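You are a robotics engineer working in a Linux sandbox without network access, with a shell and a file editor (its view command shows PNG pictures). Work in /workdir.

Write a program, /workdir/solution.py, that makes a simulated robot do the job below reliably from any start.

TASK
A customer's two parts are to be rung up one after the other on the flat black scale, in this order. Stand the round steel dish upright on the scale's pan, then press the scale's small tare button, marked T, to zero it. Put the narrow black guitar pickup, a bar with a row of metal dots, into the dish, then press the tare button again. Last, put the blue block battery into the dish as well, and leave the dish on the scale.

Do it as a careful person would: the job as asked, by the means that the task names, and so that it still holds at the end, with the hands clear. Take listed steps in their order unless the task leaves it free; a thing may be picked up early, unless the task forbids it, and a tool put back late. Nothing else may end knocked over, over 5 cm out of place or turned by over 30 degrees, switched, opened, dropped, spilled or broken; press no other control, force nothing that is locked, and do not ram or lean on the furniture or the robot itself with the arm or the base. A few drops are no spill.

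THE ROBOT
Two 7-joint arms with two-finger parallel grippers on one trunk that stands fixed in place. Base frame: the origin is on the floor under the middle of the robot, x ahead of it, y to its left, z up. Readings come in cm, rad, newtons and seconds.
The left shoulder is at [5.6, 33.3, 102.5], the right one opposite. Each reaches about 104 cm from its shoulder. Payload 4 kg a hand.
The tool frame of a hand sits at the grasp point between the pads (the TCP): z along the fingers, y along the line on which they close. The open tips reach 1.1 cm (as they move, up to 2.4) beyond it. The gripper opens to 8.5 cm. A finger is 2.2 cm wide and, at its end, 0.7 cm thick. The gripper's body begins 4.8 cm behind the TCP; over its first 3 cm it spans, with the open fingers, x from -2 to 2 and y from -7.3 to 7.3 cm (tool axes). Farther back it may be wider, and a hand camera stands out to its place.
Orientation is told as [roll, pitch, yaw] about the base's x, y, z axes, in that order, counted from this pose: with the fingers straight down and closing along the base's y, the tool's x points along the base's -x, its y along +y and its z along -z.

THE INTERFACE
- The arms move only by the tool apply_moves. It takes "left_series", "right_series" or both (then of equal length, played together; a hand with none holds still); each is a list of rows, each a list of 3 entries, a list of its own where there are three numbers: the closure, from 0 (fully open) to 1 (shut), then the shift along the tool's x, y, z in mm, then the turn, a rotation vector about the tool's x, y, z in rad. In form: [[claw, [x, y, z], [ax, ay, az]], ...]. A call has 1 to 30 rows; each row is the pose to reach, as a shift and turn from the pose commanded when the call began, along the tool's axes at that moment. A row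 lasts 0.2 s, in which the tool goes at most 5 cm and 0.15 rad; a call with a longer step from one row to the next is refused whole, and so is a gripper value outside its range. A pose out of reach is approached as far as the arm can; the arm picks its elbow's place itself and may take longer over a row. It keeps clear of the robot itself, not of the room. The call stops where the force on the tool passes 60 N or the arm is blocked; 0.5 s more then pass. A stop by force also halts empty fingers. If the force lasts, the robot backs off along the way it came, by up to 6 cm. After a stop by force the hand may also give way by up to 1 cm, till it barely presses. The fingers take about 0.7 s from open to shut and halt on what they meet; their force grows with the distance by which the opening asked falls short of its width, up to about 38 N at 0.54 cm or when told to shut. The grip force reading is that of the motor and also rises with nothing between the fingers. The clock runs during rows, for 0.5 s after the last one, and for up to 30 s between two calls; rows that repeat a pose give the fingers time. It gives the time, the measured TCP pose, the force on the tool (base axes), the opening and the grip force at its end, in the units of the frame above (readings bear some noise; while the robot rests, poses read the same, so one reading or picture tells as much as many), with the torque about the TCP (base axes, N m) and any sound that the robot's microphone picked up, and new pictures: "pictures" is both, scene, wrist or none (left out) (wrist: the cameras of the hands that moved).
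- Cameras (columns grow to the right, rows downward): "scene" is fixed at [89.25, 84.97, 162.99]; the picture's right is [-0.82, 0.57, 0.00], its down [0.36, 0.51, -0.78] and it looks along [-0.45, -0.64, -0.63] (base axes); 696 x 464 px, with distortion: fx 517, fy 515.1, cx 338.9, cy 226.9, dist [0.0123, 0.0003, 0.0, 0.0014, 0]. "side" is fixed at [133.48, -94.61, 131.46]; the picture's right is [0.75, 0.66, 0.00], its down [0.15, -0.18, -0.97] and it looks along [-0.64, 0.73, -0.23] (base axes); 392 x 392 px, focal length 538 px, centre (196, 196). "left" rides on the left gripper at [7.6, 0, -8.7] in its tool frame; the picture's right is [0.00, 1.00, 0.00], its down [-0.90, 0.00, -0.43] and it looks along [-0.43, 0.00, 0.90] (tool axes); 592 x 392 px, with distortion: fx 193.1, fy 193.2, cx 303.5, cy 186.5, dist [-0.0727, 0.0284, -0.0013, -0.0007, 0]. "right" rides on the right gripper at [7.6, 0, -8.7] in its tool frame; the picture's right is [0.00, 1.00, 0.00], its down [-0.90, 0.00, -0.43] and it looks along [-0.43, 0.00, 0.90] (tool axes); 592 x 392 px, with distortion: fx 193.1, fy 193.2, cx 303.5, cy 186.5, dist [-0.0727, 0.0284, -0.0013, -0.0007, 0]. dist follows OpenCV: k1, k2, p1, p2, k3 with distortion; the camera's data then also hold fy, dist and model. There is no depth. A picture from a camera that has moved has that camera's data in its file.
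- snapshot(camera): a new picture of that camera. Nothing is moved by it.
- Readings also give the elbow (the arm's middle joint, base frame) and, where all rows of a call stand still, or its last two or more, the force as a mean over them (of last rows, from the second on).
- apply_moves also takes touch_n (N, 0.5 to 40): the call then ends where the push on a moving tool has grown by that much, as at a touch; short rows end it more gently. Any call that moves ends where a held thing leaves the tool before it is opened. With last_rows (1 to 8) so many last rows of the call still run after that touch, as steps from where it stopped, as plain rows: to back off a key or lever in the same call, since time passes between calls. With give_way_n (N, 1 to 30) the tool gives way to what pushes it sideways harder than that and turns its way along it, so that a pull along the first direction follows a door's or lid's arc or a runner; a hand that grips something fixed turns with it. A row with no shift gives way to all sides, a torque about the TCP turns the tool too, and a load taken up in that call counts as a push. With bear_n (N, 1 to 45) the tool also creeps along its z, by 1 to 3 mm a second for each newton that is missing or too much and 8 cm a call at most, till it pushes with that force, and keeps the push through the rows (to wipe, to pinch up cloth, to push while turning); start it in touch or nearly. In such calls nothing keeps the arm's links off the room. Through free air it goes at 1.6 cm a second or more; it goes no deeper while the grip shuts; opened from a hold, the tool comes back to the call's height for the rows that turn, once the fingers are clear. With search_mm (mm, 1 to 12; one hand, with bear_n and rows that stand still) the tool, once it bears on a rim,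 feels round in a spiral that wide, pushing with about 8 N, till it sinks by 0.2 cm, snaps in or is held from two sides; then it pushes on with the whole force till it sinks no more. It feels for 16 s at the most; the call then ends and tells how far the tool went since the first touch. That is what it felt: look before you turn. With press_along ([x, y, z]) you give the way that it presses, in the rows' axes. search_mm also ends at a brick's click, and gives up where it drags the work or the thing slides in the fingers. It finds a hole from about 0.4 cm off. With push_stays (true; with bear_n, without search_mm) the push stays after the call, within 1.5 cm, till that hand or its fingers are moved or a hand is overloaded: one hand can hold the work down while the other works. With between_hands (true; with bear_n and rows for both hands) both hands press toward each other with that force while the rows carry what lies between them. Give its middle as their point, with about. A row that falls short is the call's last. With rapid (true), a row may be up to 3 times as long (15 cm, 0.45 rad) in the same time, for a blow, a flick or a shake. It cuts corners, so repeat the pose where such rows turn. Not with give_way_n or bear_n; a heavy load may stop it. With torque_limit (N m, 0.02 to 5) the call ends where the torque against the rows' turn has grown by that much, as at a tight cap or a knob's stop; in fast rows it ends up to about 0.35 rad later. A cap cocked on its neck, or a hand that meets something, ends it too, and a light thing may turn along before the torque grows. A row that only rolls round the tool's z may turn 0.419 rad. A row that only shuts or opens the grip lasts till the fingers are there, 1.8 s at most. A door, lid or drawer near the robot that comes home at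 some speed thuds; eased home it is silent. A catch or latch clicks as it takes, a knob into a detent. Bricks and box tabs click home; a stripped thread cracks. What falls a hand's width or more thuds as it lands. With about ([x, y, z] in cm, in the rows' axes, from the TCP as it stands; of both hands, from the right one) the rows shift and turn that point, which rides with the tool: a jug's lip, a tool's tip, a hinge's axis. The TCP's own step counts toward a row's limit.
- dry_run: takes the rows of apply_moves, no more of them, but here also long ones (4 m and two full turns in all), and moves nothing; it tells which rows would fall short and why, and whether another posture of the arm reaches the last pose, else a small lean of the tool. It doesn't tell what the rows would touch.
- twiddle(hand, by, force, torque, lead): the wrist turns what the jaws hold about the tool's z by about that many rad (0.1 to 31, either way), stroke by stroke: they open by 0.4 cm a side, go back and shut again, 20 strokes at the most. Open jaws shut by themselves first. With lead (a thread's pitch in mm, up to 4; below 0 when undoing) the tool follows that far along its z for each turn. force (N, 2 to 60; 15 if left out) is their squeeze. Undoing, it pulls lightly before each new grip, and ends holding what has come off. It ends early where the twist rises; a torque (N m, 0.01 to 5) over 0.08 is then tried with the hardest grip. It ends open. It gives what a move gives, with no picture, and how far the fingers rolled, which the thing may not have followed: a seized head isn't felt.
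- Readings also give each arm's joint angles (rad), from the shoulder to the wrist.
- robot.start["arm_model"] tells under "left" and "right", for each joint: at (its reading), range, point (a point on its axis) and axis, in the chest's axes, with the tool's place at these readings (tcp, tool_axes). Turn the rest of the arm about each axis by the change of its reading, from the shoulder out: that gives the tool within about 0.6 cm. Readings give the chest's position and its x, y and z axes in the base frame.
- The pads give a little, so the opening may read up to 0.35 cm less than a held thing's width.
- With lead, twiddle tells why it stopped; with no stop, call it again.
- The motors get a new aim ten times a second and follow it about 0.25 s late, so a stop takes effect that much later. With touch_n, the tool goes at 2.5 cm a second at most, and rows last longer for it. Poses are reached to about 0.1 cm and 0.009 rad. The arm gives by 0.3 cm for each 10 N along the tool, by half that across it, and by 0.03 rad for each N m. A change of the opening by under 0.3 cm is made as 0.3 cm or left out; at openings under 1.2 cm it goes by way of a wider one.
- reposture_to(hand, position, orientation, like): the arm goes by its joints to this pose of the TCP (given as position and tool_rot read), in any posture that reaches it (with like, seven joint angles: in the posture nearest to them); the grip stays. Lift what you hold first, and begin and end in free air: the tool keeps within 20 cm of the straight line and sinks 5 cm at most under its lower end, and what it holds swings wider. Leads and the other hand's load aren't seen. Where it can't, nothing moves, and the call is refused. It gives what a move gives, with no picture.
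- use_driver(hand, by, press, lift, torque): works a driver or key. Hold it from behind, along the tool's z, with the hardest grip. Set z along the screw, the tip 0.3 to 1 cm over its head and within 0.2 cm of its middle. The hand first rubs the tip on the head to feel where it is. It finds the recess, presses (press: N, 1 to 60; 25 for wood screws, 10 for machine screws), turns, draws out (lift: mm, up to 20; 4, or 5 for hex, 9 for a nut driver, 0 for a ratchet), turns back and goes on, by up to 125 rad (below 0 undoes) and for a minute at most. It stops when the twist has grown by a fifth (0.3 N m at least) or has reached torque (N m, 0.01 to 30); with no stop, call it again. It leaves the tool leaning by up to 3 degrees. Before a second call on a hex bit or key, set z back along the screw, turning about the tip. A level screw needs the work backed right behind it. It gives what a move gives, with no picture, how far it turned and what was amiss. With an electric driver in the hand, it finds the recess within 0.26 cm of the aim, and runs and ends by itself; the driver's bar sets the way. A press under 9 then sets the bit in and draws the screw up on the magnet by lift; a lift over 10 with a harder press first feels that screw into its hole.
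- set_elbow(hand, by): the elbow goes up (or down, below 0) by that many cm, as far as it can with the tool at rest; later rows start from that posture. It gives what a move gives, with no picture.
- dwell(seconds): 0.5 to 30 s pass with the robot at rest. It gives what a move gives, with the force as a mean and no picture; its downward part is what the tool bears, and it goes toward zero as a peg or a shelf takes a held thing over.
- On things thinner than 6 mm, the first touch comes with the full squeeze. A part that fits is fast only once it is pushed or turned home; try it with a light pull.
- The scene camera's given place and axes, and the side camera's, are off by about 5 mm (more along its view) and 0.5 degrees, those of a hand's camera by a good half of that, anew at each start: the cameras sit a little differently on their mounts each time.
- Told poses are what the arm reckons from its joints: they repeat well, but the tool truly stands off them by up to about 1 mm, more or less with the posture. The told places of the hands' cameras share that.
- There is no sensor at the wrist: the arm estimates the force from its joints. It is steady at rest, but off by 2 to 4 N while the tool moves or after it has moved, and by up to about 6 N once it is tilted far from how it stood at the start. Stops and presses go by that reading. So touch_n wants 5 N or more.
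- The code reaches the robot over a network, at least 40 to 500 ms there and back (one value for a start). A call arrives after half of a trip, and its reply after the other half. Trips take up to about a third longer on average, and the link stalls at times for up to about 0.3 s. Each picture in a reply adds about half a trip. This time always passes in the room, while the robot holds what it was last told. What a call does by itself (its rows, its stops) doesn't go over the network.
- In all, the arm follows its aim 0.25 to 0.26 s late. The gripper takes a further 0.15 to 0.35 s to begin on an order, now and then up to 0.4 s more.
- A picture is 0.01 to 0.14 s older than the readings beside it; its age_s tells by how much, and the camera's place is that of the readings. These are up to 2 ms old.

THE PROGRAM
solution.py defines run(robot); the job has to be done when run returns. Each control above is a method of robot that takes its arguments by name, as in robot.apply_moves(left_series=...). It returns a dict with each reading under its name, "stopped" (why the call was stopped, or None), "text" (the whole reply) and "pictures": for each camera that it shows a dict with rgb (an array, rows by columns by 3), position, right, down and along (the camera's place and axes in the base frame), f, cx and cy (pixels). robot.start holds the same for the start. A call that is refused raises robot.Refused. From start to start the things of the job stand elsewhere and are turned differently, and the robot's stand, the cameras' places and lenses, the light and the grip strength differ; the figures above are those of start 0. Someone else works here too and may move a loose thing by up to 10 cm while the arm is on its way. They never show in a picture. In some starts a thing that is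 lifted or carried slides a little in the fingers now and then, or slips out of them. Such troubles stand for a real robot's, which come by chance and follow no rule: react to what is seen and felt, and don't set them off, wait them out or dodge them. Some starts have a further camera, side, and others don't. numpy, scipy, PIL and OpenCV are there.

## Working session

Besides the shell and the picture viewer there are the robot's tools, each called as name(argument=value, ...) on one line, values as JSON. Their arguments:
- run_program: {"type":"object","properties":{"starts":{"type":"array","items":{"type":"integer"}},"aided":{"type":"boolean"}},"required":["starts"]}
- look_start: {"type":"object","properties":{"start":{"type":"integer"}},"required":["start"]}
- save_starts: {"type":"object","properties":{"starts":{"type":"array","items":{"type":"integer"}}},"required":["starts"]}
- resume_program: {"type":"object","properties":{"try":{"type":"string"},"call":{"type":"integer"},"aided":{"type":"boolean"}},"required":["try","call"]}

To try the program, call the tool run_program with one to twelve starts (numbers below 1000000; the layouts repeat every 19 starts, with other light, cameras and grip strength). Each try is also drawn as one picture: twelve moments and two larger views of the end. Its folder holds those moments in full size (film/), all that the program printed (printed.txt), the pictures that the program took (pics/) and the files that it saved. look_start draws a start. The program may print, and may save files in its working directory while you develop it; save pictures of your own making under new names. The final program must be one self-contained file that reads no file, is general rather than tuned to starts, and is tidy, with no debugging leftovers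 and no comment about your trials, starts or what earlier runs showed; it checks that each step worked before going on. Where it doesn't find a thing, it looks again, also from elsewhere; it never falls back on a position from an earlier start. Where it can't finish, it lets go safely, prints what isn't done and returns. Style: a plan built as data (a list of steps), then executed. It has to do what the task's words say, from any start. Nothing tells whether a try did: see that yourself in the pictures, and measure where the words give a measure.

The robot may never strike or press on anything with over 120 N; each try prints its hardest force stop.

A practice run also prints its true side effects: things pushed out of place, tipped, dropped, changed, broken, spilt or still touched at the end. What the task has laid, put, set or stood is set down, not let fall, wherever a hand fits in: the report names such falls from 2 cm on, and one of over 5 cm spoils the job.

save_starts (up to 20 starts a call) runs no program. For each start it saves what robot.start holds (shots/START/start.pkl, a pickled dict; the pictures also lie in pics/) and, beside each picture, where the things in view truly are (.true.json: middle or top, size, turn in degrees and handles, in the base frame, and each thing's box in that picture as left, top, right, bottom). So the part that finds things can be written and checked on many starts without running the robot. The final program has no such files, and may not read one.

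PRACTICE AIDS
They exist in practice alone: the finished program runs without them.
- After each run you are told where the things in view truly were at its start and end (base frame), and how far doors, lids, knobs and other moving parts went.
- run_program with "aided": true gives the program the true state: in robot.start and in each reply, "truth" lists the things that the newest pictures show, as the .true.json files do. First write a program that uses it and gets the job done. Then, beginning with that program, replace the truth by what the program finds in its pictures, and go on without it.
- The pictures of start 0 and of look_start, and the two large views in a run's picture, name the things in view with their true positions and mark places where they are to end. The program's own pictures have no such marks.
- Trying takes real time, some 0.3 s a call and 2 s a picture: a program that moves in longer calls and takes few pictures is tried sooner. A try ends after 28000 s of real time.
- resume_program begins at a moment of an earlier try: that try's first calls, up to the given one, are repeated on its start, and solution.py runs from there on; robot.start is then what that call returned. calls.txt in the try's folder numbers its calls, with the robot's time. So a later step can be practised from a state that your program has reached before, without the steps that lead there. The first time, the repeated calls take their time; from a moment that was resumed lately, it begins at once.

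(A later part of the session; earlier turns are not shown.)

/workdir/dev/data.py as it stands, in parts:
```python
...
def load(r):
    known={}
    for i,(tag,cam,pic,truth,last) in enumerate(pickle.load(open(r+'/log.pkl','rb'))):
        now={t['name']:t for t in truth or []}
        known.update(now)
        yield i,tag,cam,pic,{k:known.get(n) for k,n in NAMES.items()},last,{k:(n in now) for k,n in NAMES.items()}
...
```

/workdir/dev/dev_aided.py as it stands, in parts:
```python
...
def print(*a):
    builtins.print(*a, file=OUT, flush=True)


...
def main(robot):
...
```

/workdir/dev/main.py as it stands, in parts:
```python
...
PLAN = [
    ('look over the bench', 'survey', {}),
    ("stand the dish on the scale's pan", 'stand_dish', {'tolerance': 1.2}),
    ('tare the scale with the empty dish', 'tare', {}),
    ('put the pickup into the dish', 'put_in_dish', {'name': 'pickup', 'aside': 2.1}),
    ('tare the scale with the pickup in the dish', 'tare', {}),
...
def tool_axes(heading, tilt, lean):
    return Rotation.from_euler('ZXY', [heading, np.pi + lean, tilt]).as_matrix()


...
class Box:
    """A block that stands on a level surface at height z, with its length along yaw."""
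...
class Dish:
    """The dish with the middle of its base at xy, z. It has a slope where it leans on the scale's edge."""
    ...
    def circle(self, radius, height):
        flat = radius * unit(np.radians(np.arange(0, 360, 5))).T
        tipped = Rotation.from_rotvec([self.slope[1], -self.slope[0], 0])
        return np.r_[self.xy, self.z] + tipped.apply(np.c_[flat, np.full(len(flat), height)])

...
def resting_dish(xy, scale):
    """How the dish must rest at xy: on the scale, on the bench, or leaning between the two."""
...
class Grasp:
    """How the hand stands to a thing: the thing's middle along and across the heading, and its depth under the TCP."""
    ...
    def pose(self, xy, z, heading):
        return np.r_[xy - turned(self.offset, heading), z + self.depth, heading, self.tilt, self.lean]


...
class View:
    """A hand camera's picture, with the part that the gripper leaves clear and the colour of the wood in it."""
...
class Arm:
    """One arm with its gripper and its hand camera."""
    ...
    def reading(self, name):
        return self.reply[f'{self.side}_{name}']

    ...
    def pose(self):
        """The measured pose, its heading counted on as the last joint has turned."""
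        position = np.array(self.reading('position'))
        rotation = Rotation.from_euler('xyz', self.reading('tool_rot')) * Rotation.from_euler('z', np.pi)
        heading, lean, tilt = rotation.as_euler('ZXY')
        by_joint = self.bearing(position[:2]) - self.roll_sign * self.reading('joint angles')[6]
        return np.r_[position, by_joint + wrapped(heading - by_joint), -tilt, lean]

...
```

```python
        self.reply = {**self.reply, 'heard': None, **self.robot.apply_moves(**{f'{self.side}_series': rows}, **options)}
        return self.reply['stopped']

    def grip(self, opening):
        claw = float(np.clip(1 - opening / FULL_OPENING, 0, 1))
        if claw != self.claw:
            self.claw = claw
            self.apply([[claw, [0, 0, 0], [0, 0, 0]]])

    def move(self, *goals, step=3.5, **options):
        """Goes through poses in straight lines, keeping within reach; tells why it was stopped, or None."""
        poses = [self.pose]
        for goal in goals:
            change = goal - poses[-1]
            count = int(np.ceil(max(np.linalg.norm(change[:3]) / step, np.abs(change[3:]).sum() / 0.13, 1)))
            poses += list(np.linspace(poses[-1], goal, count + 1)[1:])
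        poses = [pose - np.r_[self.overreach(pose, 1.0), 0, 0, 0, 0] for pose in poses[1:]]
        for first in range(0, len(poses), 22):
            now = self.pose
            axes = tool_axes(*now[3:])
            rows = [[self.claw, (10 * (pose[:3] - now[:3]) @ axes).tolist(),
                     Rotation.from_matrix(axes.T @ tool_axes(*pose[3:])).as_rotvec().tolist()]
                    for pose in poses[first:first + 22]]
            if self.apply(rows, **options):
                return self.reply['stopped']
        return None

    def travel(self, goal, safe_z):
        """Goes to a pose by way of a safe height, where alone it shifts and turns."""
        ends = [raised(pose, max(safe_z - pose[2], 0)) for pose in (self.pose, goal)]
        if self.move(*ends, goal):
            self.move(raised(self.pose, 5))
            raise Failure(f'the {self.side} arm met something on its way')

    def feel_to(self, goal, expected, step, force):
        """Creeps to a goal till it touches; tells how far short it ended. An unexpected touch is tried again."""
        short = np.inf
        for _ in range(3):
            was_holding = self.holding
            stopped = self.move(goal, step=step, touch_n=force)
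            before, short = short, distance(self.pose[:3], goal[:3])
            if not stopped or short < expected or abs(short - before) < 0.3 or was_holding != self.holding:
                break
            self.move(self.pose + np.r_[(self.pose - goal)[:3] * 0.5 / short, 0, 0, 0])
        return short

    def view(self):
        picture = self.robot.snapshot(camera=self.side)['pictures'][self.side]
        return View(picture, self.pose, self.opening)


# --------------------------------------------------------------------------------------------------------- job

class Job:
    """The steps of the plan, and what is known of the bench and of the things on it."""

    def __init__(self, robot):
        self.arms = [Arm(robot, 'left'), Arm(robot, 'right')]
        self.bench = None
        self.things = dict.fromkeys(['scale', 'dish', *RESTING_SIZES])
        self.busy = None

    @property
    def scale(self):
        return self.things['scale']

    @property
    def dish(self):
        return self.things['dish']

    @property
    def safe_z(self):
        return (self.bench.z if self.bench else BENCH_HEIGHT) + SAFE_HEIGHT

    def others(self, name):
        return [thing for other, thing in self.things.items() if thing and other != name]

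    def in_dish(self, part):
        return self.dish.outside(part.xy) < -1

    # Looking

    def take(self, arm):
        """Makes this the arm that works over the bench; the other waits at home."""
        if self.busy and self.busy is not arm:
            self.busy.travel(self.busy.home, self.safe_z)
        self.busy = arm
        return arm

    def arm_for(self, xy):
        """The arm on the side of xy; near the middle the one at work goes on."""
        if self.busy and xy[1] * self.busy.sign > -8:
            return self.busy
        return self.arms[0] if xy[1] > 0 else self.arms[1]

    def find(self, view, name, centre, half):
        if name == 'scale':
            return find_scale(view, self.bench, self.dish, centre, half)
        if name == 'dish':
            return self.scale and find_dish(view, self.bench, self.scale, centre, half)
        return self.scale and self.dish and find_part(view, name, self.bench, self.scale, self.dish, centre, half)

    def observe(self, view, names, centre, half):
        """Notes where the named things are, as far as a view shows them around centre; tells which it shows."""
        seen = set()
        for name in names:
            thing = self.find(view, name, centre, half)
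            if thing:
                self.things[name] = thing
                seen.add(name)
        return seen

    def look_down_on(self, arm, xy, big):
        """A view from over xy, from a little higher for a big thing; and the things that it shows."""
        short, height = (9.5, 3.0) if big else (6.0, 0.0)
        bearing = arm.bearing(xy)
        self.take(arm).travel(np.r_[xy - short * unit(bearing), self.safe_z + height, bearing, CAMERA_DOWN, 0], self.safe_z)
        arm.grip(FULL_OPENING)
        view = arm.view()
        near = [name for name, thing in self.things.items() if thing and thing.outside(xy) < 12]
        if 'dish' in near:
            near.insert(0, 'dish')      # it may hide part of the scale, which in turn tells how high it stands
        return view, self.observe(view, near, xy, 18)

    def search(self, name):
        """Looks over the bench from one lookout after another; yields each time that the thing shows."""
        last = self.things[name]
        arms = self.arms if last is None or last.xy[1] > 0 else self.arms[::-1]
        for shift, arm in itertools.product(LOOKOUTS, arms):
            self.take(arm).travel(arm.home + np.r_[np.multiply(shift, [1, arm.sign, 1]), 0, 0, 0], self.safe_z)
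            arm.grip(FULL_OPENING)
            if self.observe(arm.view(), [name], self.bench.xy, np.array(self.bench.size[:2]) / 2):
                yield

    def locate(self, name, arm=None):
        """Finds a thing afresh and views it from above; gives the arm that did, and the view."""
        for _ in itertools.chain([None] if self.things[name] else [], self.search(name)):
            for _ in range(3):
                xy = self.things[name].xy
                looker = arm or self.arm_for(xy)
                view, seen = self.look_down_on(looker, xy, big=name in ('scale', 'dish'))
                if name not in seen:
                    break
                if distance(self.things[name].xy, xy) < 3:
                    return looker, view
        raise Failure(f'the {name} is nowhere to be seen')

    def still_there(self, arm, name):
        """Checks in the hand camera that a thing is where it was seen, and notes its place more closely."""
        thing = self.things[name]
        if name == 'dish':
            now, quality, _ = fit_dish(arm.view(), self.scale, thing.xy)
        else:
            now, quality = fit_part(arm.view(), name, self.bench, self.scale, self.dish, thing.xy, [thing.size])
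        if quality < 0.4 or distance(now.xy, thing.xy) > 1.6:
            return False
        thing.xy = now.xy
        return True

    # Choosing how to take and where to put

    def dish_grasp(self, arm):
        """A grasp of the dish's wall on the robot's side, and its heading."""
        grasp = Grasp((0, -arm.sign * (DISH_RIM - 0.2)), DISH_HEIGHT - 0.1, 0, -arm.sign * DISH_WALL_FLARE, 3.5)
        options = []
        for turn in (0, 0.2, -0.3, -0.6, -0.9):
            heading = arm.bearing(self.dish.xy) + arm.sign * (np.pi / 2 + turn)
            pose = grasp.pose(self.dish.xy, self.dish.z, heading)
            if arm.reaches(pose):
                room = clearance(hand_points(pose, grasp.opening), self.others('dish'))
                options.append((abs(turn) + 3 * max(0.8 - room, 0), heading))
        if not options:
            raise Failure('the dish is out of reach')
        return grasp, min(options)[1]

    def part_grasps(self, arm, name):
        """Yields each way to take a part from above: a cost, the grasp, its heading and the part's size in it."""
        part = self.things[name]
        length, width, height = part.size
        slack = 0.25 if height < 4 else 1.0
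        shifts = (0, -1.5, 1.5, -2.6, 2.6) if length > 6 else (0,)
        for quarter, skew, shift in itertools.product(range(4), (0, -0.25, 0.25, -0.5, 0.5), shifts):
            along, across = (width, length) if quarter % 2 else (length, width)
            heading = arm.heading_for(part.xy, part.yaw + quarter * np.pi / 2 + skew)
            if heading is None or across > 5:
                continue
            span = (across + (FINGER_WIDTH + 2 * abs(shift)) * np.sin(abs(skew))) / np.cos(skew)
            for tilt in np.arange(0, 0.8, 0.05):
                grasps = [Grasp((shift + 1.1 * np.sin(tilt), 0), shut_depth(tilt) + slack, tilt, 0, span + spare)
                          for spare in (3.0, 1.7)]
                over_dish = grasps[0].pose(self.dish.xy, self.dish.top + 2, arm.bearing(self.dish.xy))
                if arm.reaches(raised(grasps[0].pose(part.xy, part.z, heading), 3)) and arm.reaches(over_dish):
                    cost = (tilt + 1.5 * abs(skew) + 0.2 * abs(shift) + 0.3 * (quarter % 2)
                            + 0.1 * abs(heading - arm.bearing(self.dish.xy)))
                    for grasp, narrowness in zip(grasps, (0, 0.4)):
                        yield cost + narrowness, grasp, heading, (along, across, height)
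                    break

    def part_grasp(self, arm, name):
        """The plainest grasp of a part that leaves room for the fingers, its heading, the size in it and that room."""
        part, options = self.things[name], []
        for cost, grasp, heading, size in self.part_grasps(arm, name):
            obstacles = [thing for thing in self.others(name) if thing.top > part.z + 0.1]
            room = clearance(hand_points(grasp.pose(part.xy, part.z, heading), grasp.opening), obstacles)
            options.append((cost + 2 * max(1.2 - room, 0) + 5 * max(0.4 - room, 0), grasp, heading, size, room))
        if not options:
            raise Failure(f'the {name} is out of reach')
        return min(options, key=lambda option: option[0])[1:]

    def spot_in_dish(self, arm, name, grasp, size, aside):
        """Where and at what heading a held part goes down with room to the wall and to what lies there already."""
        dish, bearing = self.dish, arm.bearing(self.dish.xy)
        floor = dish.z + DISH_FLOOR_HEIGHT
        wish = dish.xy + turned([0, aside], bearing)
        spots = wish + np.array(list(itertools.product(np.arange(-7, 7.1, 0.5), repeat=2)))
        inside = [self.things[other] for other in RESTING_SIZES
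                  if other != name and self.things[other] and self.in_dish(self.things[other])]
        options = []
        for turn in (0, -0.4, 0.4, -0.8, 0.8, -1.2, 1.2, -1.6, 1.6):
            heading = bearing + turn
            hand = hand_points(grasp.pose(np.zeros(2), floor, heading), size[1] + 1.2)
            body = Box(np.zeros(2), heading, floor, size).corners()
            points = np.r_[hand[hand[:, 2] < dish.top], (body[:, None] + body).reshape(-1, 3) / 2]
            xy = spots[:, None] + points[:, :2]
            room = (DISH_FLOOR - DISH_RIM - dish.outside(xy)).min(axis=1)
            for part in inside:
                room = np.minimum(room, np.maximum(part.outside(xy), points[:, 2] - part.top).min(axis=1))
            costs = 3 * np.maximum(1.0 - room, 0) + 0.2 * np.linalg.norm(spots - wish, axis=1) + 0.3 * abs(turn)
            spot = spots[costs.argmin()]
            beyond = np.linalg.norm(arm.overreach(grasp.pose(spot, dish.top, heading)))
            options.append((costs.min() + 5 * beyond, spot, heading))
        return min(options, key=lambda option: option[0])[1:]

    # Handling

    def pick(self, arm, name, grasp, heading, widths):
        """Takes hold of a thing, checking on the way in that it hasn't been moved; tells whether it holds."""
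        thing = self.things[name]
        away = drawn_back if name == 'dish' else raised
        arm.grip(grasp.opening)
        arm.travel(away(grasp.pose(thing.xy, thing.z, heading), 5.2), self.safe_z)
        if not self.still_there(arm, name):
            return False
        pose = grasp.pose(thing.xy, thing.z, heading)
        arm.move(away(pose, 4.8))
        leeway = 1.2 if name == 'dish' else 0.7
        if arm.feel_to(pose, leeway, step=0.5, force=8) < leeway and self.still_there(arm, name):
            arm.grip(0)
            if arm.holding and widths[0] < arm.opening < widths[1]:
                return True
            arm.grip(grasp.opening)
        arm.move(away(arm.pose, 5))
        return False

    def carry(self, arm, name, grasp, xy, heading, lowest, radius, margin):
        """Carries a held thing to over xy, rising only as far as what is under its way needs; tells whether it holds."""
        now = arm.pose
        start, end = np.r_[now[:2] + turned(grasp.offset, now[3]), now[3]], np.r_[xy, heading]
        path = np.linspace(start, end, 2 + int(max(distance(start[:2], xy) / 2.0, abs(heading - now[3]) / 0.12)))
        tops = [max([lowest] + [thing.top for thing in self.others(name) if thing.outside(place[:2]) < radius])
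                for place in path]
        runs = np.linalg.norm(path[:, None, :2] - path[:, :2], axis=2)
        heights = (np.array(tops) - runs).max(axis=1) + margin
        stopped = arm.move(*[grasp.pose(place[:2], z, place[2]) for place, z in zip(path, heights)], step=2.5)
        if not arm.holding:
            self.note_drop(arm, name, grasp)
        elif stopped:
            raise Failure(f'the {name} met something on its way')
        return arm.holding

    def note_drop(self, arm, name, grasp):
        """Takes a thing that has left the fingers to be under them, till it is seen again."""
        pose = arm.pose
        self.things[name].xy = pose[:2] + turned(grasp.offset, pose[3])

    def set_down(self, arm, name, grasp, xy, z, heading):
        """Lowers a held thing till it rests, lets go and draws the hand away."""
        arm.feel_to(grasp.pose(xy, z - 1.2, heading), 1.7, step=0.25, force=6)
        self.note_drop(arm, name, grasp)
        if name == 'dish':
            arm.grip(3.0)
            arm.move(drawn_back(arm.pose, 5))
        else:
            arm.grip(arm.opening + 1.2)
            arm.move(raised(arm.pose, 6))

    def let_go(self):
        """Sets down whatever is held where it is, and brings both hands clear."""
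        for arm in self.arms:
            if arm.holding:
                lowest = self.bench.z + shut_depth(0)
                arm.feel_to(raised(arm.pose, lowest - arm.pose[2]), 0, step=0.25, force=6)
                arm.grip(arm.opening + 1.5)
                arm.move(drawn_back(arm.pose, 5))
        if self.busy:
            self.busy.travel(self.busy.home, self.safe_z)

    # The steps

    def survey(self):
        """Brings both hands home and finds the bench, the scale, the dish and as many of the parts as show."""
        for arm in self.arms:
            now = arm.pose
            arm.move(np.r_[now[0] + 4, arm.home[1], arm.home[2] + 1, now[3] / 2, 0, 0], arm.home)
        views = [arm.view() for arm in self.arms]
        self.bench = find_bench(views, BENCH_HEIGHT)
        for name in self.things:
            for view in views[::-1] if name in RESTING_SIZES else views:
                if self.observe(view, [name], self.bench.xy, np.array(self.bench.size[:2]) / 2):
                    break
            if not self.things[name] and name not in RESTING_SIZES:
                self.locate(name)

    def off_pan(self):
        return distance(self.dish.xy, self.scale.at(PAN))

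    def stand_dish(self, tolerance):
        """Sees to it that the dish stands on the pan, no farther than tolerance from its middle."""
        arm = self.arm_for(self.dish.xy)
        for _ in range(ATTEMPTS):
            self.locate('scale', arm)
            arm, _ = self.locate('dish')
            if self.off_pan() < tolerance:
                return
            grasp, heading = self.dish_grasp(arm)
            if not self.pick(arm, 'dish', grasp, heading, (0.1, 1.2)):
                continue
            for _ in range(3):
                pan = self.scale.at(PAN)
                heading = arm.bearing(pan) + arm.sign * np.pi / 2
                if not self.carry(arm, 'dish', grasp, pan, heading, self.bench.z, DISH_RIM + 2.5, 3.0):
                    break
                self.things['dish'] = Dish(pan, arm.pose[2] - grasp.depth, np.zeros(2))
                watcher = self.arms[arm is self.arms[0]]
                scale = self.find(watcher.view(), 'scale', pan, 14)
                if not scale or distance(scale.at(PAN), pan) < 2:
                    self.set_down(arm, 'dish', grasp, pan, self.scale.top, heading)
                    self.things['dish'] = resting_dish(self.dish.xy, self.scale)
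                    break
                self.things['scale'] = scale
        raise Failure("the dish doesn't stay on the pan")

    def press_pose(self, arm):
        """The pose at which the shut fingers just touch the tare button, turned to keep clear of the dish."""
        button, options = self.scale.at(TARE_BUTTON), []
        for turn, tilt in itertools.product(np.radians(np.arange(-180, 180, 30)), (0, 0.08, 0.16, 0.24)):
            heading = arm.heading_for(button, self.scale.yaw + turn)
            if heading is not None:
                poke = Grasp((finger_tip(0) * np.sin(tilt), 0), shut_depth(tilt), tilt, 0, 0)
                pose = poke.pose(button, self.scale.top + BUTTON_HEIGHT, heading)
                if arm.reaches(pose):
                    room = clearance(hand_points(pose, 0), self.others('scale'))
                    options.append((0.2 * abs(turn) + 5 * tilt + 2 * max(1.2 - room, 0), pose))
        if not options:
            raise Failure('the tare button is out of reach')
        return min(options, key=lambda option: option[0])[1]

    def press_button(self, arm):
        """Presses the tare button and tells whether it clicked. Where it gave way tells the bench's exact height."""
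        pose = self.press_pose(arm)
        arm.grip(0)
        arm.travel(raised(pose, 4), self.safe_z)
        arm.move(raised(pose, 1.2))
        arm.feel_to(raised(pose, -1.2), 1.7, step=0.15, force=6)
        clicked = 'click' in str(arm.reply['heard'])
        error = arm.pose[2] - (pose[2] - BUTTON_TRAVEL)
        arm.move(raised(pose, 4))
        if clicked and abs(error) < 1:
            for thing in [self.bench, *self.others(None)]:
                thing.z += error
        return clicked

    def tare(self):
        """Presses the tare button till the display shows zero."""
        button = self.scale.at(TARE_BUTTON)
        arm = self.arms[0] if button[1] > 3 else self.arms[1]
        self.locate('scale', arm)
        if self.off_pan() > 2.2:
            self.stand_dish(1.2)
        for _ in range(3):
            clicked = self.press_button(arm)
            _, view = self.locate('scale', arm)
            if shows_zero(view, self.scale):
                return
        if not clicked:
            raise Failure("the tare button doesn't take")
        print("The tare button clicked, but the display doesn't read as zero.")

    def put_in_dish(self, name, aside):
        """Puts a part into the dish, if it can that far to the left of the middle."""
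        for _ in range(ATTEMPTS):
            arm, _ = self.locate(name)
            if self.in_dish(self.things[name]):
                return
            grasp, heading, size, room = self.part_grasp(arm, name)
            if not self.pick(arm, name, grasp, heading, (1.0, 5.5)):
                continue
            for _ in range(3):
                before = self.dish.xy
                spot, heading = self.spot_in_dish(arm, name, grasp, size, aside)
                if not self.carry(arm, name, grasp, spot, heading, self.bench.z + 1.5, 6.5, 2.0):
                    break
                self.observe(arm.view(), ['dish'], before, 12)
                if distance(self.dish.xy, before) < 1:
                    self.set_down(arm, name, grasp, spot, self.dish.z + DISH_FLOOR_HEIGHT, heading)
                    break
        raise Failure(f"the {name} doesn't get into the dish")

    def check_result(self):
        arm, view = self.locate('scale', self.busy)
        if self.off_pan() > 2.2:
            self.stand_dish(1.2)
            arm, view = self.locate('scale', self.busy)
        for name in RESTING_SIZES:
            if not self.in_dish(self.things[name]):
                raise Failure(f"the {name} isn't in the dish")
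        if shows_zero(view, self.scale):
            raise Failure("the display doesn't show the battery's weight")


def run(robot):
    job, done = Job(robot), 0
    try:
        for _, method, arguments in PLAN:
            getattr(job, method)(**arguments)
            done += 1
    except (Failure, robot.Refused) as trouble:
        print(f'Stopped: {trouble}.')
    try:
        job.let_go()
    except (Failure, robot.Refused) as trouble:
        print(f"The hands couldn't be brought home: {trouble}.")
    for label, _, _ in PLAN[done:]:
        print(f'Not done: {label}.')
    if done == len(PLAN):
        print('Done: both parts are in the dish on the scale, which was tared before each.')
```

```text
New file created successfully at /workdir/dev/main.py
```

```bash
cd /workdir && cat > dev/shim.py <<'E'


# ---- development shim ----
import pickle as _pickle, builtins as _b, traceback as _tb, time as _time
np.set_printoptions(precision=2, suppress=True, linewidth=220)
_OUT = open('dbg.txt', 'w'); _LOG = []
def _p(*a): _b.print(*a, file=_OUT, flush=True)
def _fmt(v):
    if isinstance(v, Box): return f'Box({v.xy} y{np.degrees(v.yaw):.0f} z{v.z:.2f} {v.size})'
    if isinstance(v, Dish): return f'Dish({v.xy} z{v.z:.2f} {v.slope})'
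    if isinstance(v, Grasp): return f'Grasp({np.array(v.offset)} d{v.depth:.2f} t{v.tilt:.2f} o{v.opening:.1f})'
    if isinstance(v, Arm): return v.side
    if isinstance(v, View): return f'view{v.index}'
    if isinstance(v, (float, np.floating)): return f'{v:.2f}'
    if isinstance(v, (tuple, list)): return '(' + ', '.join(_fmt(x) for x in v) + ')'
    return str(v)
def _trace(owner, name, args=True, skip=1):
    f = owner[name] if isinstance(owner, dict) else getattr(owner, name)
    def g(*a, **k):
        r = f(*a, **k)
        _p(f'  {name}', _fmt(a[skip:]) if args is True else _fmt([a[i] for i in args]), '->', _fmt(r))
        return r
    if isinstance(owner, dict): owner[name] = g
    else: setattr(owner, name, g)
for _n in ('find', 'still_there', 'dish_grasp', 'part_grasp', 'spot_in_dish', 'pick', 'carry', 'set_down', 'press_button', 'press_pose', 'drag_clear'):
    if hasattr(Job, _n): _trace(Job, _n, (1, 2) if _n in ('find', 'pick', 'carry', 'set_down', 'spot_in_dish') else True)
_trace(Arm, 'feel_to', (0,)); _trace(globals(), 'text_length', (0,))
_trace(globals(), 'fit_part', (0, 1)); 
_fd = fit_dish
def fit_dish(*a):
    r = _fd(*a)
    if r[1] > 0.3: _p('    fit_dish', _fmt(a[0]), _fmt(r))
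    return r
_view = Arm.view
def _view2(self):
    r = self.robot.snapshot(camera=self.side); pic = r['pictures'][self.side]
    v = View(pic, self.pose, self.opening); v.index = len(_LOG)
    _LOG.append((self.side, pic, self.pose, self.opening, r.get('truth')))
    _p(f'view{v.index}', self.side, self.pose, self.opening, [(t['name'][-7:], t.get('centre') or t.get('top'), t.get('yaw'), t.get('tilt')) for t in r.get('truth') or [] if t['name'][-7:] in ('ts dish', ' pickup', 'battery', 'ale pan')])
    return v
Arm.view = _view2
_apply = Arm.apply
def _apply2(self, rows, **o):
    s = _apply(self, rows, **o)
    if s or self.reply.get('heard') or len(rows) == 1:
        _p('   ', self.side, len(rows), self.pose, 'w', self.opening, 'F', self.reading('contact_force'), 'STOP' if s else '', (s or '')[:75], self.reply.get('heard') or '')
    return s
Arm.apply = _apply2
_move = Arm.move
def _move2(self, *goals, **o):
    s = _move(self, *goals, **o)
    e = self.pose - goals[-1]
    if not s and (np.abs(e[:3]).max() > 0.35 or np.abs(e[3:]).max() > 0.03): _p('    SHORT', self.side, goals[-1], e)
    return s
Arm.move = _move2
for _n in {s[1] for s in PLAN}:
    def _w(f, n):
        def g(self, *a, **k):
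            _p('STEP', n, a, k, 'clock', max(x.reply['clock'] for x in self.arms)); return f(self, *a, **k)
        return g
    setattr(Job, _n, _w(getattr(Job, _n), _n))
_run = run
def run(robot):
    try:
        _run(robot)
    except Exception:
        _p(_tb.format_exc()); raise
    finally:
        _pickle.dump(_LOG, open('log.pkl', 'wb'))
E
cat > dev/build.sh <<'E'
#!/bin/sh
# usage: build.sh [final | extra files...]
cd /workdir
if [ "$1" = final ]; then cp dev/main.py solution.py; else cat dev/main.py dev/shim.py "$@" > solution.py; fi
python -m py_compile solution.py && rm -rf __pycache__
E
chmod +x dev/build.sh && dev/build.sh && cat > dev/t10.py <<'E'
import sys; sys.path.insert(0,'dev')
from data import *; import main as M, dev_aided_axes as D
E
python - <<'E'
import sys; sys.path.insert(0,'/workdir/dev')
import numpy as np, main as M, pickle
from scipy.spatial.transform import Rotation as Rot
def old(h,t,l): return Rot.from_euler('z',h).as_matrix()@np.diag([1.,-1,-1])@Rot.from_euler('XY',[l,t]).as_matrix()
print(np.abs(old(.7,.3,-.2)-M.tool_axes(.7,.3,-.2)).max())
class R: start=pickle.load(open('/workdir/shots/0/start.pkl','rb'))
from data import *
for i,tag,cam,pic,T,last,vis in load('/workdir/runs/006_start3'):
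    if tag in('start','atdish','at block battery') and cam in('left','right'):
        a=M.Arm(R,cam); a.reply=last
        Rm=Rot.from_euler('xyz',last[cam+'_tool_rot']).as_matrix()@np.diag([-1.,1,-1])
        print(tag,a.pose.round(2),np.abs(M.tool_axes(*a.pose[3:])-Rm).max())
d=M.resting_dish(np.array([70,12.]),M.Box(np.array([70,0.]),0,90,M.SCALE_SIZE)); c=d.circle(6.4,0); print(d,c[18],c[54])
E
```

```text
3.3306690738754696e-16
start [ 34.   -16.21 117.16   3.15  -0.     0.  ] 5.629177679544739e-16
start [ 33.75  54.13 113.44   3.14  -0.     0.  ] 1.2246467991473532e-16
atdish [61.03 22.68 94.16  1.39 -0.   -0.35] 2.220446049250313e-16
at block battery [ 66.06 -28.5   93.63  -0.12   0.35   0.  ] 4.3021142204224816e-16
Dish(xy=array([70., 12.]), z=np.float64(91.16363636363636), slope=array([-0.        , -0.18181818])) [70.         18.29450597 90.00640063] [70.          5.70549403 92.3208721 ]
```

```bash
cd /workdir && wc -l dev/main.py && sed -n 1,330p dev/main.py
```

```text
980 dev/main.py
"""Rings up a guitar pickup and a block battery, one after the other, in a steel dish on a scale.

Lengths are in cm and angles in rad, in the robot's base frame. A tool pose is [x, y, z, heading, tilt, lean].
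With tilt and lean at zero the fingers point straight down; heading is the direction of the tool's x (the hand
camera's side), tilt swings the fingers toward it and lean swings them sideways.
"""
import itertools
from dataclasses import dataclass

import cv2
import numpy as np
from scipy.spatial.transform import Rotation

# Each step: what it is called, the method of Job that does and checks it, and that method's arguments.
PLAN = [
    ('look over the bench', 'survey', {}),
    ("stand the dish on the scale's pan", 'stand_dish', {'tolerance': 1.2}),
    ('tare the scale with the empty dish', 'tare', {}),
    ('put the pickup into the dish', 'put_in_dish', {'name': 'pickup', 'aside': 2.1}),
    ('tare the scale with the pickup in the dish', 'tare', {}),
    ('put the battery into the dish', 'put_in_dish', {'name': 'battery', 'aside': -2.6}),
    ('check that the dish stands on the scale with both parts', 'check_result', {}),
]
ATTEMPTS = 9

# The things. Places on the scale are counted from its middle: toward the pan's end, and to the left.
BENCH_HEIGHT, BENCH_DEPTH = 90.0, 42.0
SCALE_SIZE = (22.0, 17.0, 1.8)
PAN = (1.8, 0.0)
DISPLAY, DISPLAY_SIZE = (-8.6, 0.0), (2.5, 6.1)
TARE_BUTTON, BUTTON_HEIGHT, BUTTON_TRAVEL = (-8.6, -5.5), 0.3, 0.2
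DISH_RIM, DISH_HEIGHT = 7.4, 4.2
DISH_FLOOR, DISH_FLOOR_HEIGHT = 6.4, 1.35
DISH_WALL_FLARE = 0.35
RESTING_SIZES = {'pickup': [(8.2, 2.0, 1.6)], 'battery': [(2.6, 1.8, 4.6), (4.6, 2.6, 1.8), (4.6, 1.8, 2.6)]}

# The robot.
SHOULDER = np.array([5.6, 33.3, 102.5])
WRIST_TO_TCP, WRIST_REACH, WRIST_TURN = 31.0, 71.8, 1.85
FULL_OPENING, FINGER_WIDTH = 8.5, 2.2
CAMERA_DOWN = 0.445     # the tilt at which a hand camera looks straight down
SAFE_HEIGHT = 13.0      # of the TCP over the bench: the fingers pass over everything
HOME = np.array([51.0, 33.0, 117.0, 0.0, CAMERA_DOWN, 0.0])
# Shifts of HOME (for the left hand; mirrored for the right) from which the bench is searched.
LOOKOUTS = [(0, 0, 0), (14, 0, 0), (4, -18, -4), (-4, 12, -4)]


class Failure(Exception):
    """A step can't be finished."""


# ---------------------------------------------------------------------------------------------------- geometry

def unit(angle):
    return np.array([np.cos(angle), np.sin(angle)])


def turned(own, angle):
    """Offsets given along and across a direction, in the base's x and y."""
    return np.asarray(own) @ np.array([unit(angle), unit(angle + np.pi / 2)])


def wrapped(angle):
    return (angle + np.pi) % (2 * np.pi) - np.pi


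def distance(a, b):
    return float(np.linalg.norm(a - b))


def tool_axes(heading, tilt, lean):
    return Rotation.from_euler('ZXY', [heading, np.pi + lean, tilt]).as_matrix()


def raised(pose, by):
    return pose + [0, 0, by, 0, 0, 0]


def drawn_back(pose, by):
    return pose - np.r_[by * tool_axes(*pose[3:])[:, 2], 0, 0, 0]


def finger_tip(opening):
    """How far the finger tips stand beyond the TCP."""
    return float(np.interp(opening, [2.2, 3.5, 5.0, 7.0, FULL_OPENING], [2.4, 2.3, 2.1, 1.65, 1.1]))


def hand_pieces(opening):
    """The gripper as convex pieces, each given by its corners in the tool frame."""
    def piece(half_width, outline):
        return np.array([[x, y, z] for x in (-half_width, half_width) for y, z in outline])

    gap, tip = opening / 2, finger_tip(opening)
    pad = piece(FINGER_WIDTH / 2, [(gap, tip), (gap + 0.75, tip), (gap, tip - 3.7), (gap + 0.9, tip - 3.7)])
    links = piece(1.4, [(gap + 0.2, tip - 3.7), (gap + 1.5, tip - 3.7), (gap + 3.1, tip - 4.6), (0.8, -6.5), (7.3, -6.5)])
    palm = piece(2.6, [(-4, -5.5), (4, -5.5), (-4, -8.5), (4, -8.5)])
    return [pad, links, pad * [1, -1, 1], links * [1, -1, 1], palm]


def hand_points(pose, opening):
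    """Points spread over the gripper at a pose: its pieces' corners and the places halfway between them."""
    points = np.concatenate([(piece[:, None] + piece).reshape(-1, 3) / 2 for piece in hand_pieces(opening)])
    return pose[:3] + points @ tool_axes(*pose[3:]).T


def clearance(points, obstacles):
    """How far points stay beside or above all obstacles (below 0 where they don't)."""
    return min((np.maximum(thing.outside(points[:, :2]), points[:, 2] - thing.top).min() for thing in obstacles),
               default=np.inf)


@dataclass
class Box:
    """A block that stands on a level surface at height z, with its length along yaw."""
    xy: np.ndarray
    yaw: float
    z: float
    size: tuple

    @property
    def top(self):
        return self.z + self.size[2]

    def at(self, own):
        return self.xy + turned(own, self.yaw)

    def outside(self, xy):
        """How far places lie outside the footprint (below 0 inside it)."""
        over = np.abs(turned(xy - self.xy, -self.yaw)) - np.array(self.size[:2]) / 2
        return np.linalg.norm(np.maximum(over, 0), axis=-1) + np.minimum(over.max(axis=-1), 0)

    def corners(self):
        foot = self.at(np.array([[1, 1], [1, -1], [-1, -1], [-1, 1]]) * self.size[:2] / 2)
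        return np.array([[*xy, z] for xy in foot for z in (self.z, self.top)])


@dataclass
class Dish:
    """The dish with the middle of its base at xy, z. It has a slope where it leans on the scale's edge."""
    xy: np.ndarray
    z: float
    slope: np.ndarray

    @property
    def top(self):
        return self.z + DISH_HEIGHT

    def outside(self, xy):
        return np.linalg.norm(xy - self.xy, axis=-1) - DISH_RIM

    def circle(self, radius, height):
        flat = radius * unit(np.radians(np.arange(0, 360, 5))).T
        tipped = Rotation.from_rotvec([self.slope[1], -self.slope[0], 0])
        return np.r_[self.xy, self.z] + tipped.apply(np.c_[flat, np.full(len(flat), height)])

    def corners(self):
        return np.r_[self.circle(DISH_RIM, DISH_HEIGHT), self.circle(DISH_FLOOR, 0)]


def resting_dish(xy, scale):
    """How the dish must rest at xy: on the scale, on the bench, or leaning between the two."""
    gap = scale.outside(xy)
    if gap <= 0 or gap >= DISH_FLOOR:
        return Dish(xy, scale.top if gap <= 0 else scale.z, np.zeros(2))
    downhill = (scale.outside(xy + 0.01 * np.eye(2)) - gap) / 0.01
    rise = scale.size[2] / (DISH_FLOOR + gap)
    return Dish(xy, scale.z + rise * DISH_FLOOR, -rise * downhill)


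def display_of(scale):
    return Box(scale.at(DISPLAY), scale.yaw, scale.top, (*DISPLAY_SIZE, 0))


@dataclass
class Grasp:
    """How the hand stands to a thing: the thing's middle along and across the heading, and its depth under the TCP."""
    offset: tuple
    depth: float
    tilt: float
    lean: float
    opening: float

    def pose(self, xy, z, heading):
        return np.r_[xy - turned(self.offset, heading), z + self.depth, heading, self.tilt, self.lean]


def shut_depth(tilt):
    """How far the lowest edge of the shut fingers lies under the TCP."""
    return finger_tip(0) * np.cos(tilt) + FINGER_WIDTH / 2 * np.sin(tilt)


# ------------------------------------------------------------------------------------------------------ vision

def ramp(value, low, high):
    """0 at low, 1 at high and straight in between."""
    return np.clip((value - low) / (high - low), 0, 1)


def warmth(rgb):
    return np.log((rgb[..., 0] + 12.0) / (rgb[..., 2] + 12.0))


def mean_over(layer, cells):
    return float(layer[cells].sum()) / max(cells.sum(), 1)


def climb(score, start, steps):
    """Pattern search for the nearest peak of a score; gives the place and the score there."""
    best, moves = np.array(start, float), np.r_[np.diag(steps), -np.diag(steps)]
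    peak = score(best)
    for fraction in (1, 1 / 2, 1 / 4, 1 / 8):
        for _ in range(12):
            scores = [score(best + fraction * move) for move in moves]
            if max(scores) <= peak:
                break
            best, peak = best + fraction * moves[np.argmax(scores)], max(scores)
    return best, peak


class View:
    """A hand camera's picture, with the part that the gripper leaves clear and the colour of the wood in it."""

    def __init__(self, picture, pose, opening):
        self.rgb = picture['rgb'].astype(np.float32)
        self.eye = np.array(picture['position'], float)
        self.axes = np.array([picture['right'], picture['down'], picture['along']], float)
        self.focal = np.array([picture['f'], picture.get('fy', picture['f'])])
        self.middle = np.array([picture['cx'], picture['cy']])
        self.lens = picture.get('dist', np.zeros(5))

        clear = np.ones(self.rgb.shape[:2], np.uint8)
        for piece in hand_pieces(opening):
            corners = self.project(pose[:3] + piece @ tool_axes(*pose[3:]).T)
            cv2.fillConvexPoly(clear, cv2.convexHull(corners.astype(np.int32)), 0)
        self.clear = cv2.erode(clear, np.ones((11, 11), np.uint8))

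        ahead = self.rgb[:int(self.middle[1])].reshape(-1, 3)
        warm = (warmth(ahead) > 0.25) & (warmth(ahead) < 0.95)
        wood = ahead[warm] if warm.any() else ahead
        self.wood_warmth = float(np.median(warmth(wood)))
        self.wood_light = float(np.median(wood.mean(axis=1)))

    def project(self, points):
        local = (points - self.eye) @ self.axes.T
        x, y = np.moveaxis(np.clip(local[..., :2] / np.maximum(local[..., 2:], 1e-3), -3, 3), -1, 0)
        k1, k2, p1, p2, k3 = self.lens
        r2 = np.minimum(x * x + y * y, 4.0)
        gain = 1 + r2 * (k1 + r2 * (k2 + r2 * k3))
        bent = [x * gain + 2 * p1 * x * y + p2 * (r2 + 2 * x * x), y * gain + p1 * (r2 + 2 * y * y) + 2 * p2 * x * y]
        return np.stack(bent, -1) * self.focal + self.middle


class Overhead:
    """A view redrawn on a level plane in square cells, its colours told against the wood's.

    light is the brightness as a share of the wood's; cool is how much less warm than wood a cell is, and
    grey and blue (0 to 1) are two stages of that.
    """

    def __init__(self, view, centre, half, z, cell):
        self.eye, self.z, self.cell = view.eye, z, cell
        self.corner = np.asarray(centre, float) - half
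        x, y = np.meshgrid(*[np.arange(low, high, cell) for low, high in zip(self.corner, self.corner + 2 * half)])
        self.xy = np.dstack([x, y])
        pixels = view.project(np.dstack([x, y, np.full_like(x, z)])).astype(np.float32)
        self.rgb = cv2.remap(view.rgb, pixels, None, cv2.INTER_LINEAR, borderMode=cv2.BORDER_REPLICATE)
        self.seen = cv2.remap(view.clear, pixels, None, cv2.INTER_NEAREST) > 0
        self.light = self.rgb.mean(axis=2) / view.wood_light
        self.cool = view.wood_warmth - warmth(self.rgb)
        self.grey = ramp(self.cool, 0.15, 0.45)
        self.blue = ramp(self.cool, 0.7, 1.0)

    def cells(self, points):
        """Where points in space appear, as column and row."""
        rays = points - self.eye
        flat = self.eye[:2] + rays[..., :2] * (self.z - self.eye[2]) / rays[..., 2:]
        return (flat - self.corner) / self.cell

    def sample(self, layer, points):
        return cv2.remap(np.float32(layer), np.float32(self.cells(points)), None, cv2.INTER_LINEAR)

    def outline(self, corners, grow=0.0):
        """The cells that a convex body covers."""
        hull = cv2.convexHull(np.round(self.cells(corners) * 16).astype(np.int32))
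        mask = cv2.fillConvexPoly(np.zeros(self.seen.shape, np.uint8), hull, 1, shift=4)
        if grow:
            cv2.polylines(mask, [hull], True, 1, max(1, round(2 * grow / self.cell)), shift=4)
        return mask > 0

    def blurred(self, layer, sigma):
        return cv2.GaussianBlur(np.float32(layer), (0, 0), sigma / self.cell)

    def morphed(self, layer, operation, diameter):
        disc = cv2.getStructuringElement(cv2.MORPH_ELLIPSE, (round(diameter / self.cell) | 1,) * 2)
        return cv2.morphologyEx(np.float32(layer), operation, disc)

    def shade(self, width):
        """The brightness of marks narrower than width as a share of their background's."""
        light = self.blurred(self.light, 0.06)
        return (light + 0.01) / (self.morphed(light, cv2.MORPH_CLOSE, width) + 0.01)

    def edges(self, sigma):
        """Two layers: the cosine and sine of twice an edge's normal direction, times how clear the edge is."""
        field = 0
        for layer in (np.log(self.light + 0.15), 0.7 * self.grey):
            along_y, along_x = np.gradient(self.blurred(layer, 0.1), self.cell)
            field = field + (along_x + 1j * along_y) ** 2
        layers = np.array([self.blurred(field.real, sigma), self.blurred(field.imag, sigma)])
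        return np.float32(layers / (np.hypot(*layers) + 0.3) * self.seen)

    def fit_box(self, evidence, box):
        """Moves a box till its outline holds as much evidence (-1 to 1) as it can; gives it and that sum."""
        def placed(place):
            return Box(place[:2], place[2], box.z, box.size)

        place, peak = climb(lambda place: evidence[self.outline(placed(place).corners())].sum(),
                            [*box.xy, box.yaw], [0.6, 0.6, 1.2 / box.size[0]])
        return placed(place), peak


def correlate(layer, pattern):
    return cv2.filter2D(np.float32(layer), -1, np.float32(pattern), borderType=cv2.BORDER_CONSTANT)


def find_bench(views, z):
    """The wooden top as a flat box that runs from its front edge to beyond the arms' reach."""
    votes = 0
    for view in views:
        above = Overhead(view, (70, 0), np.array([35, 85]), z, 0.5)
        wood = (np.abs(above.cool) < 0.2) & (above.light > 0.7)
```

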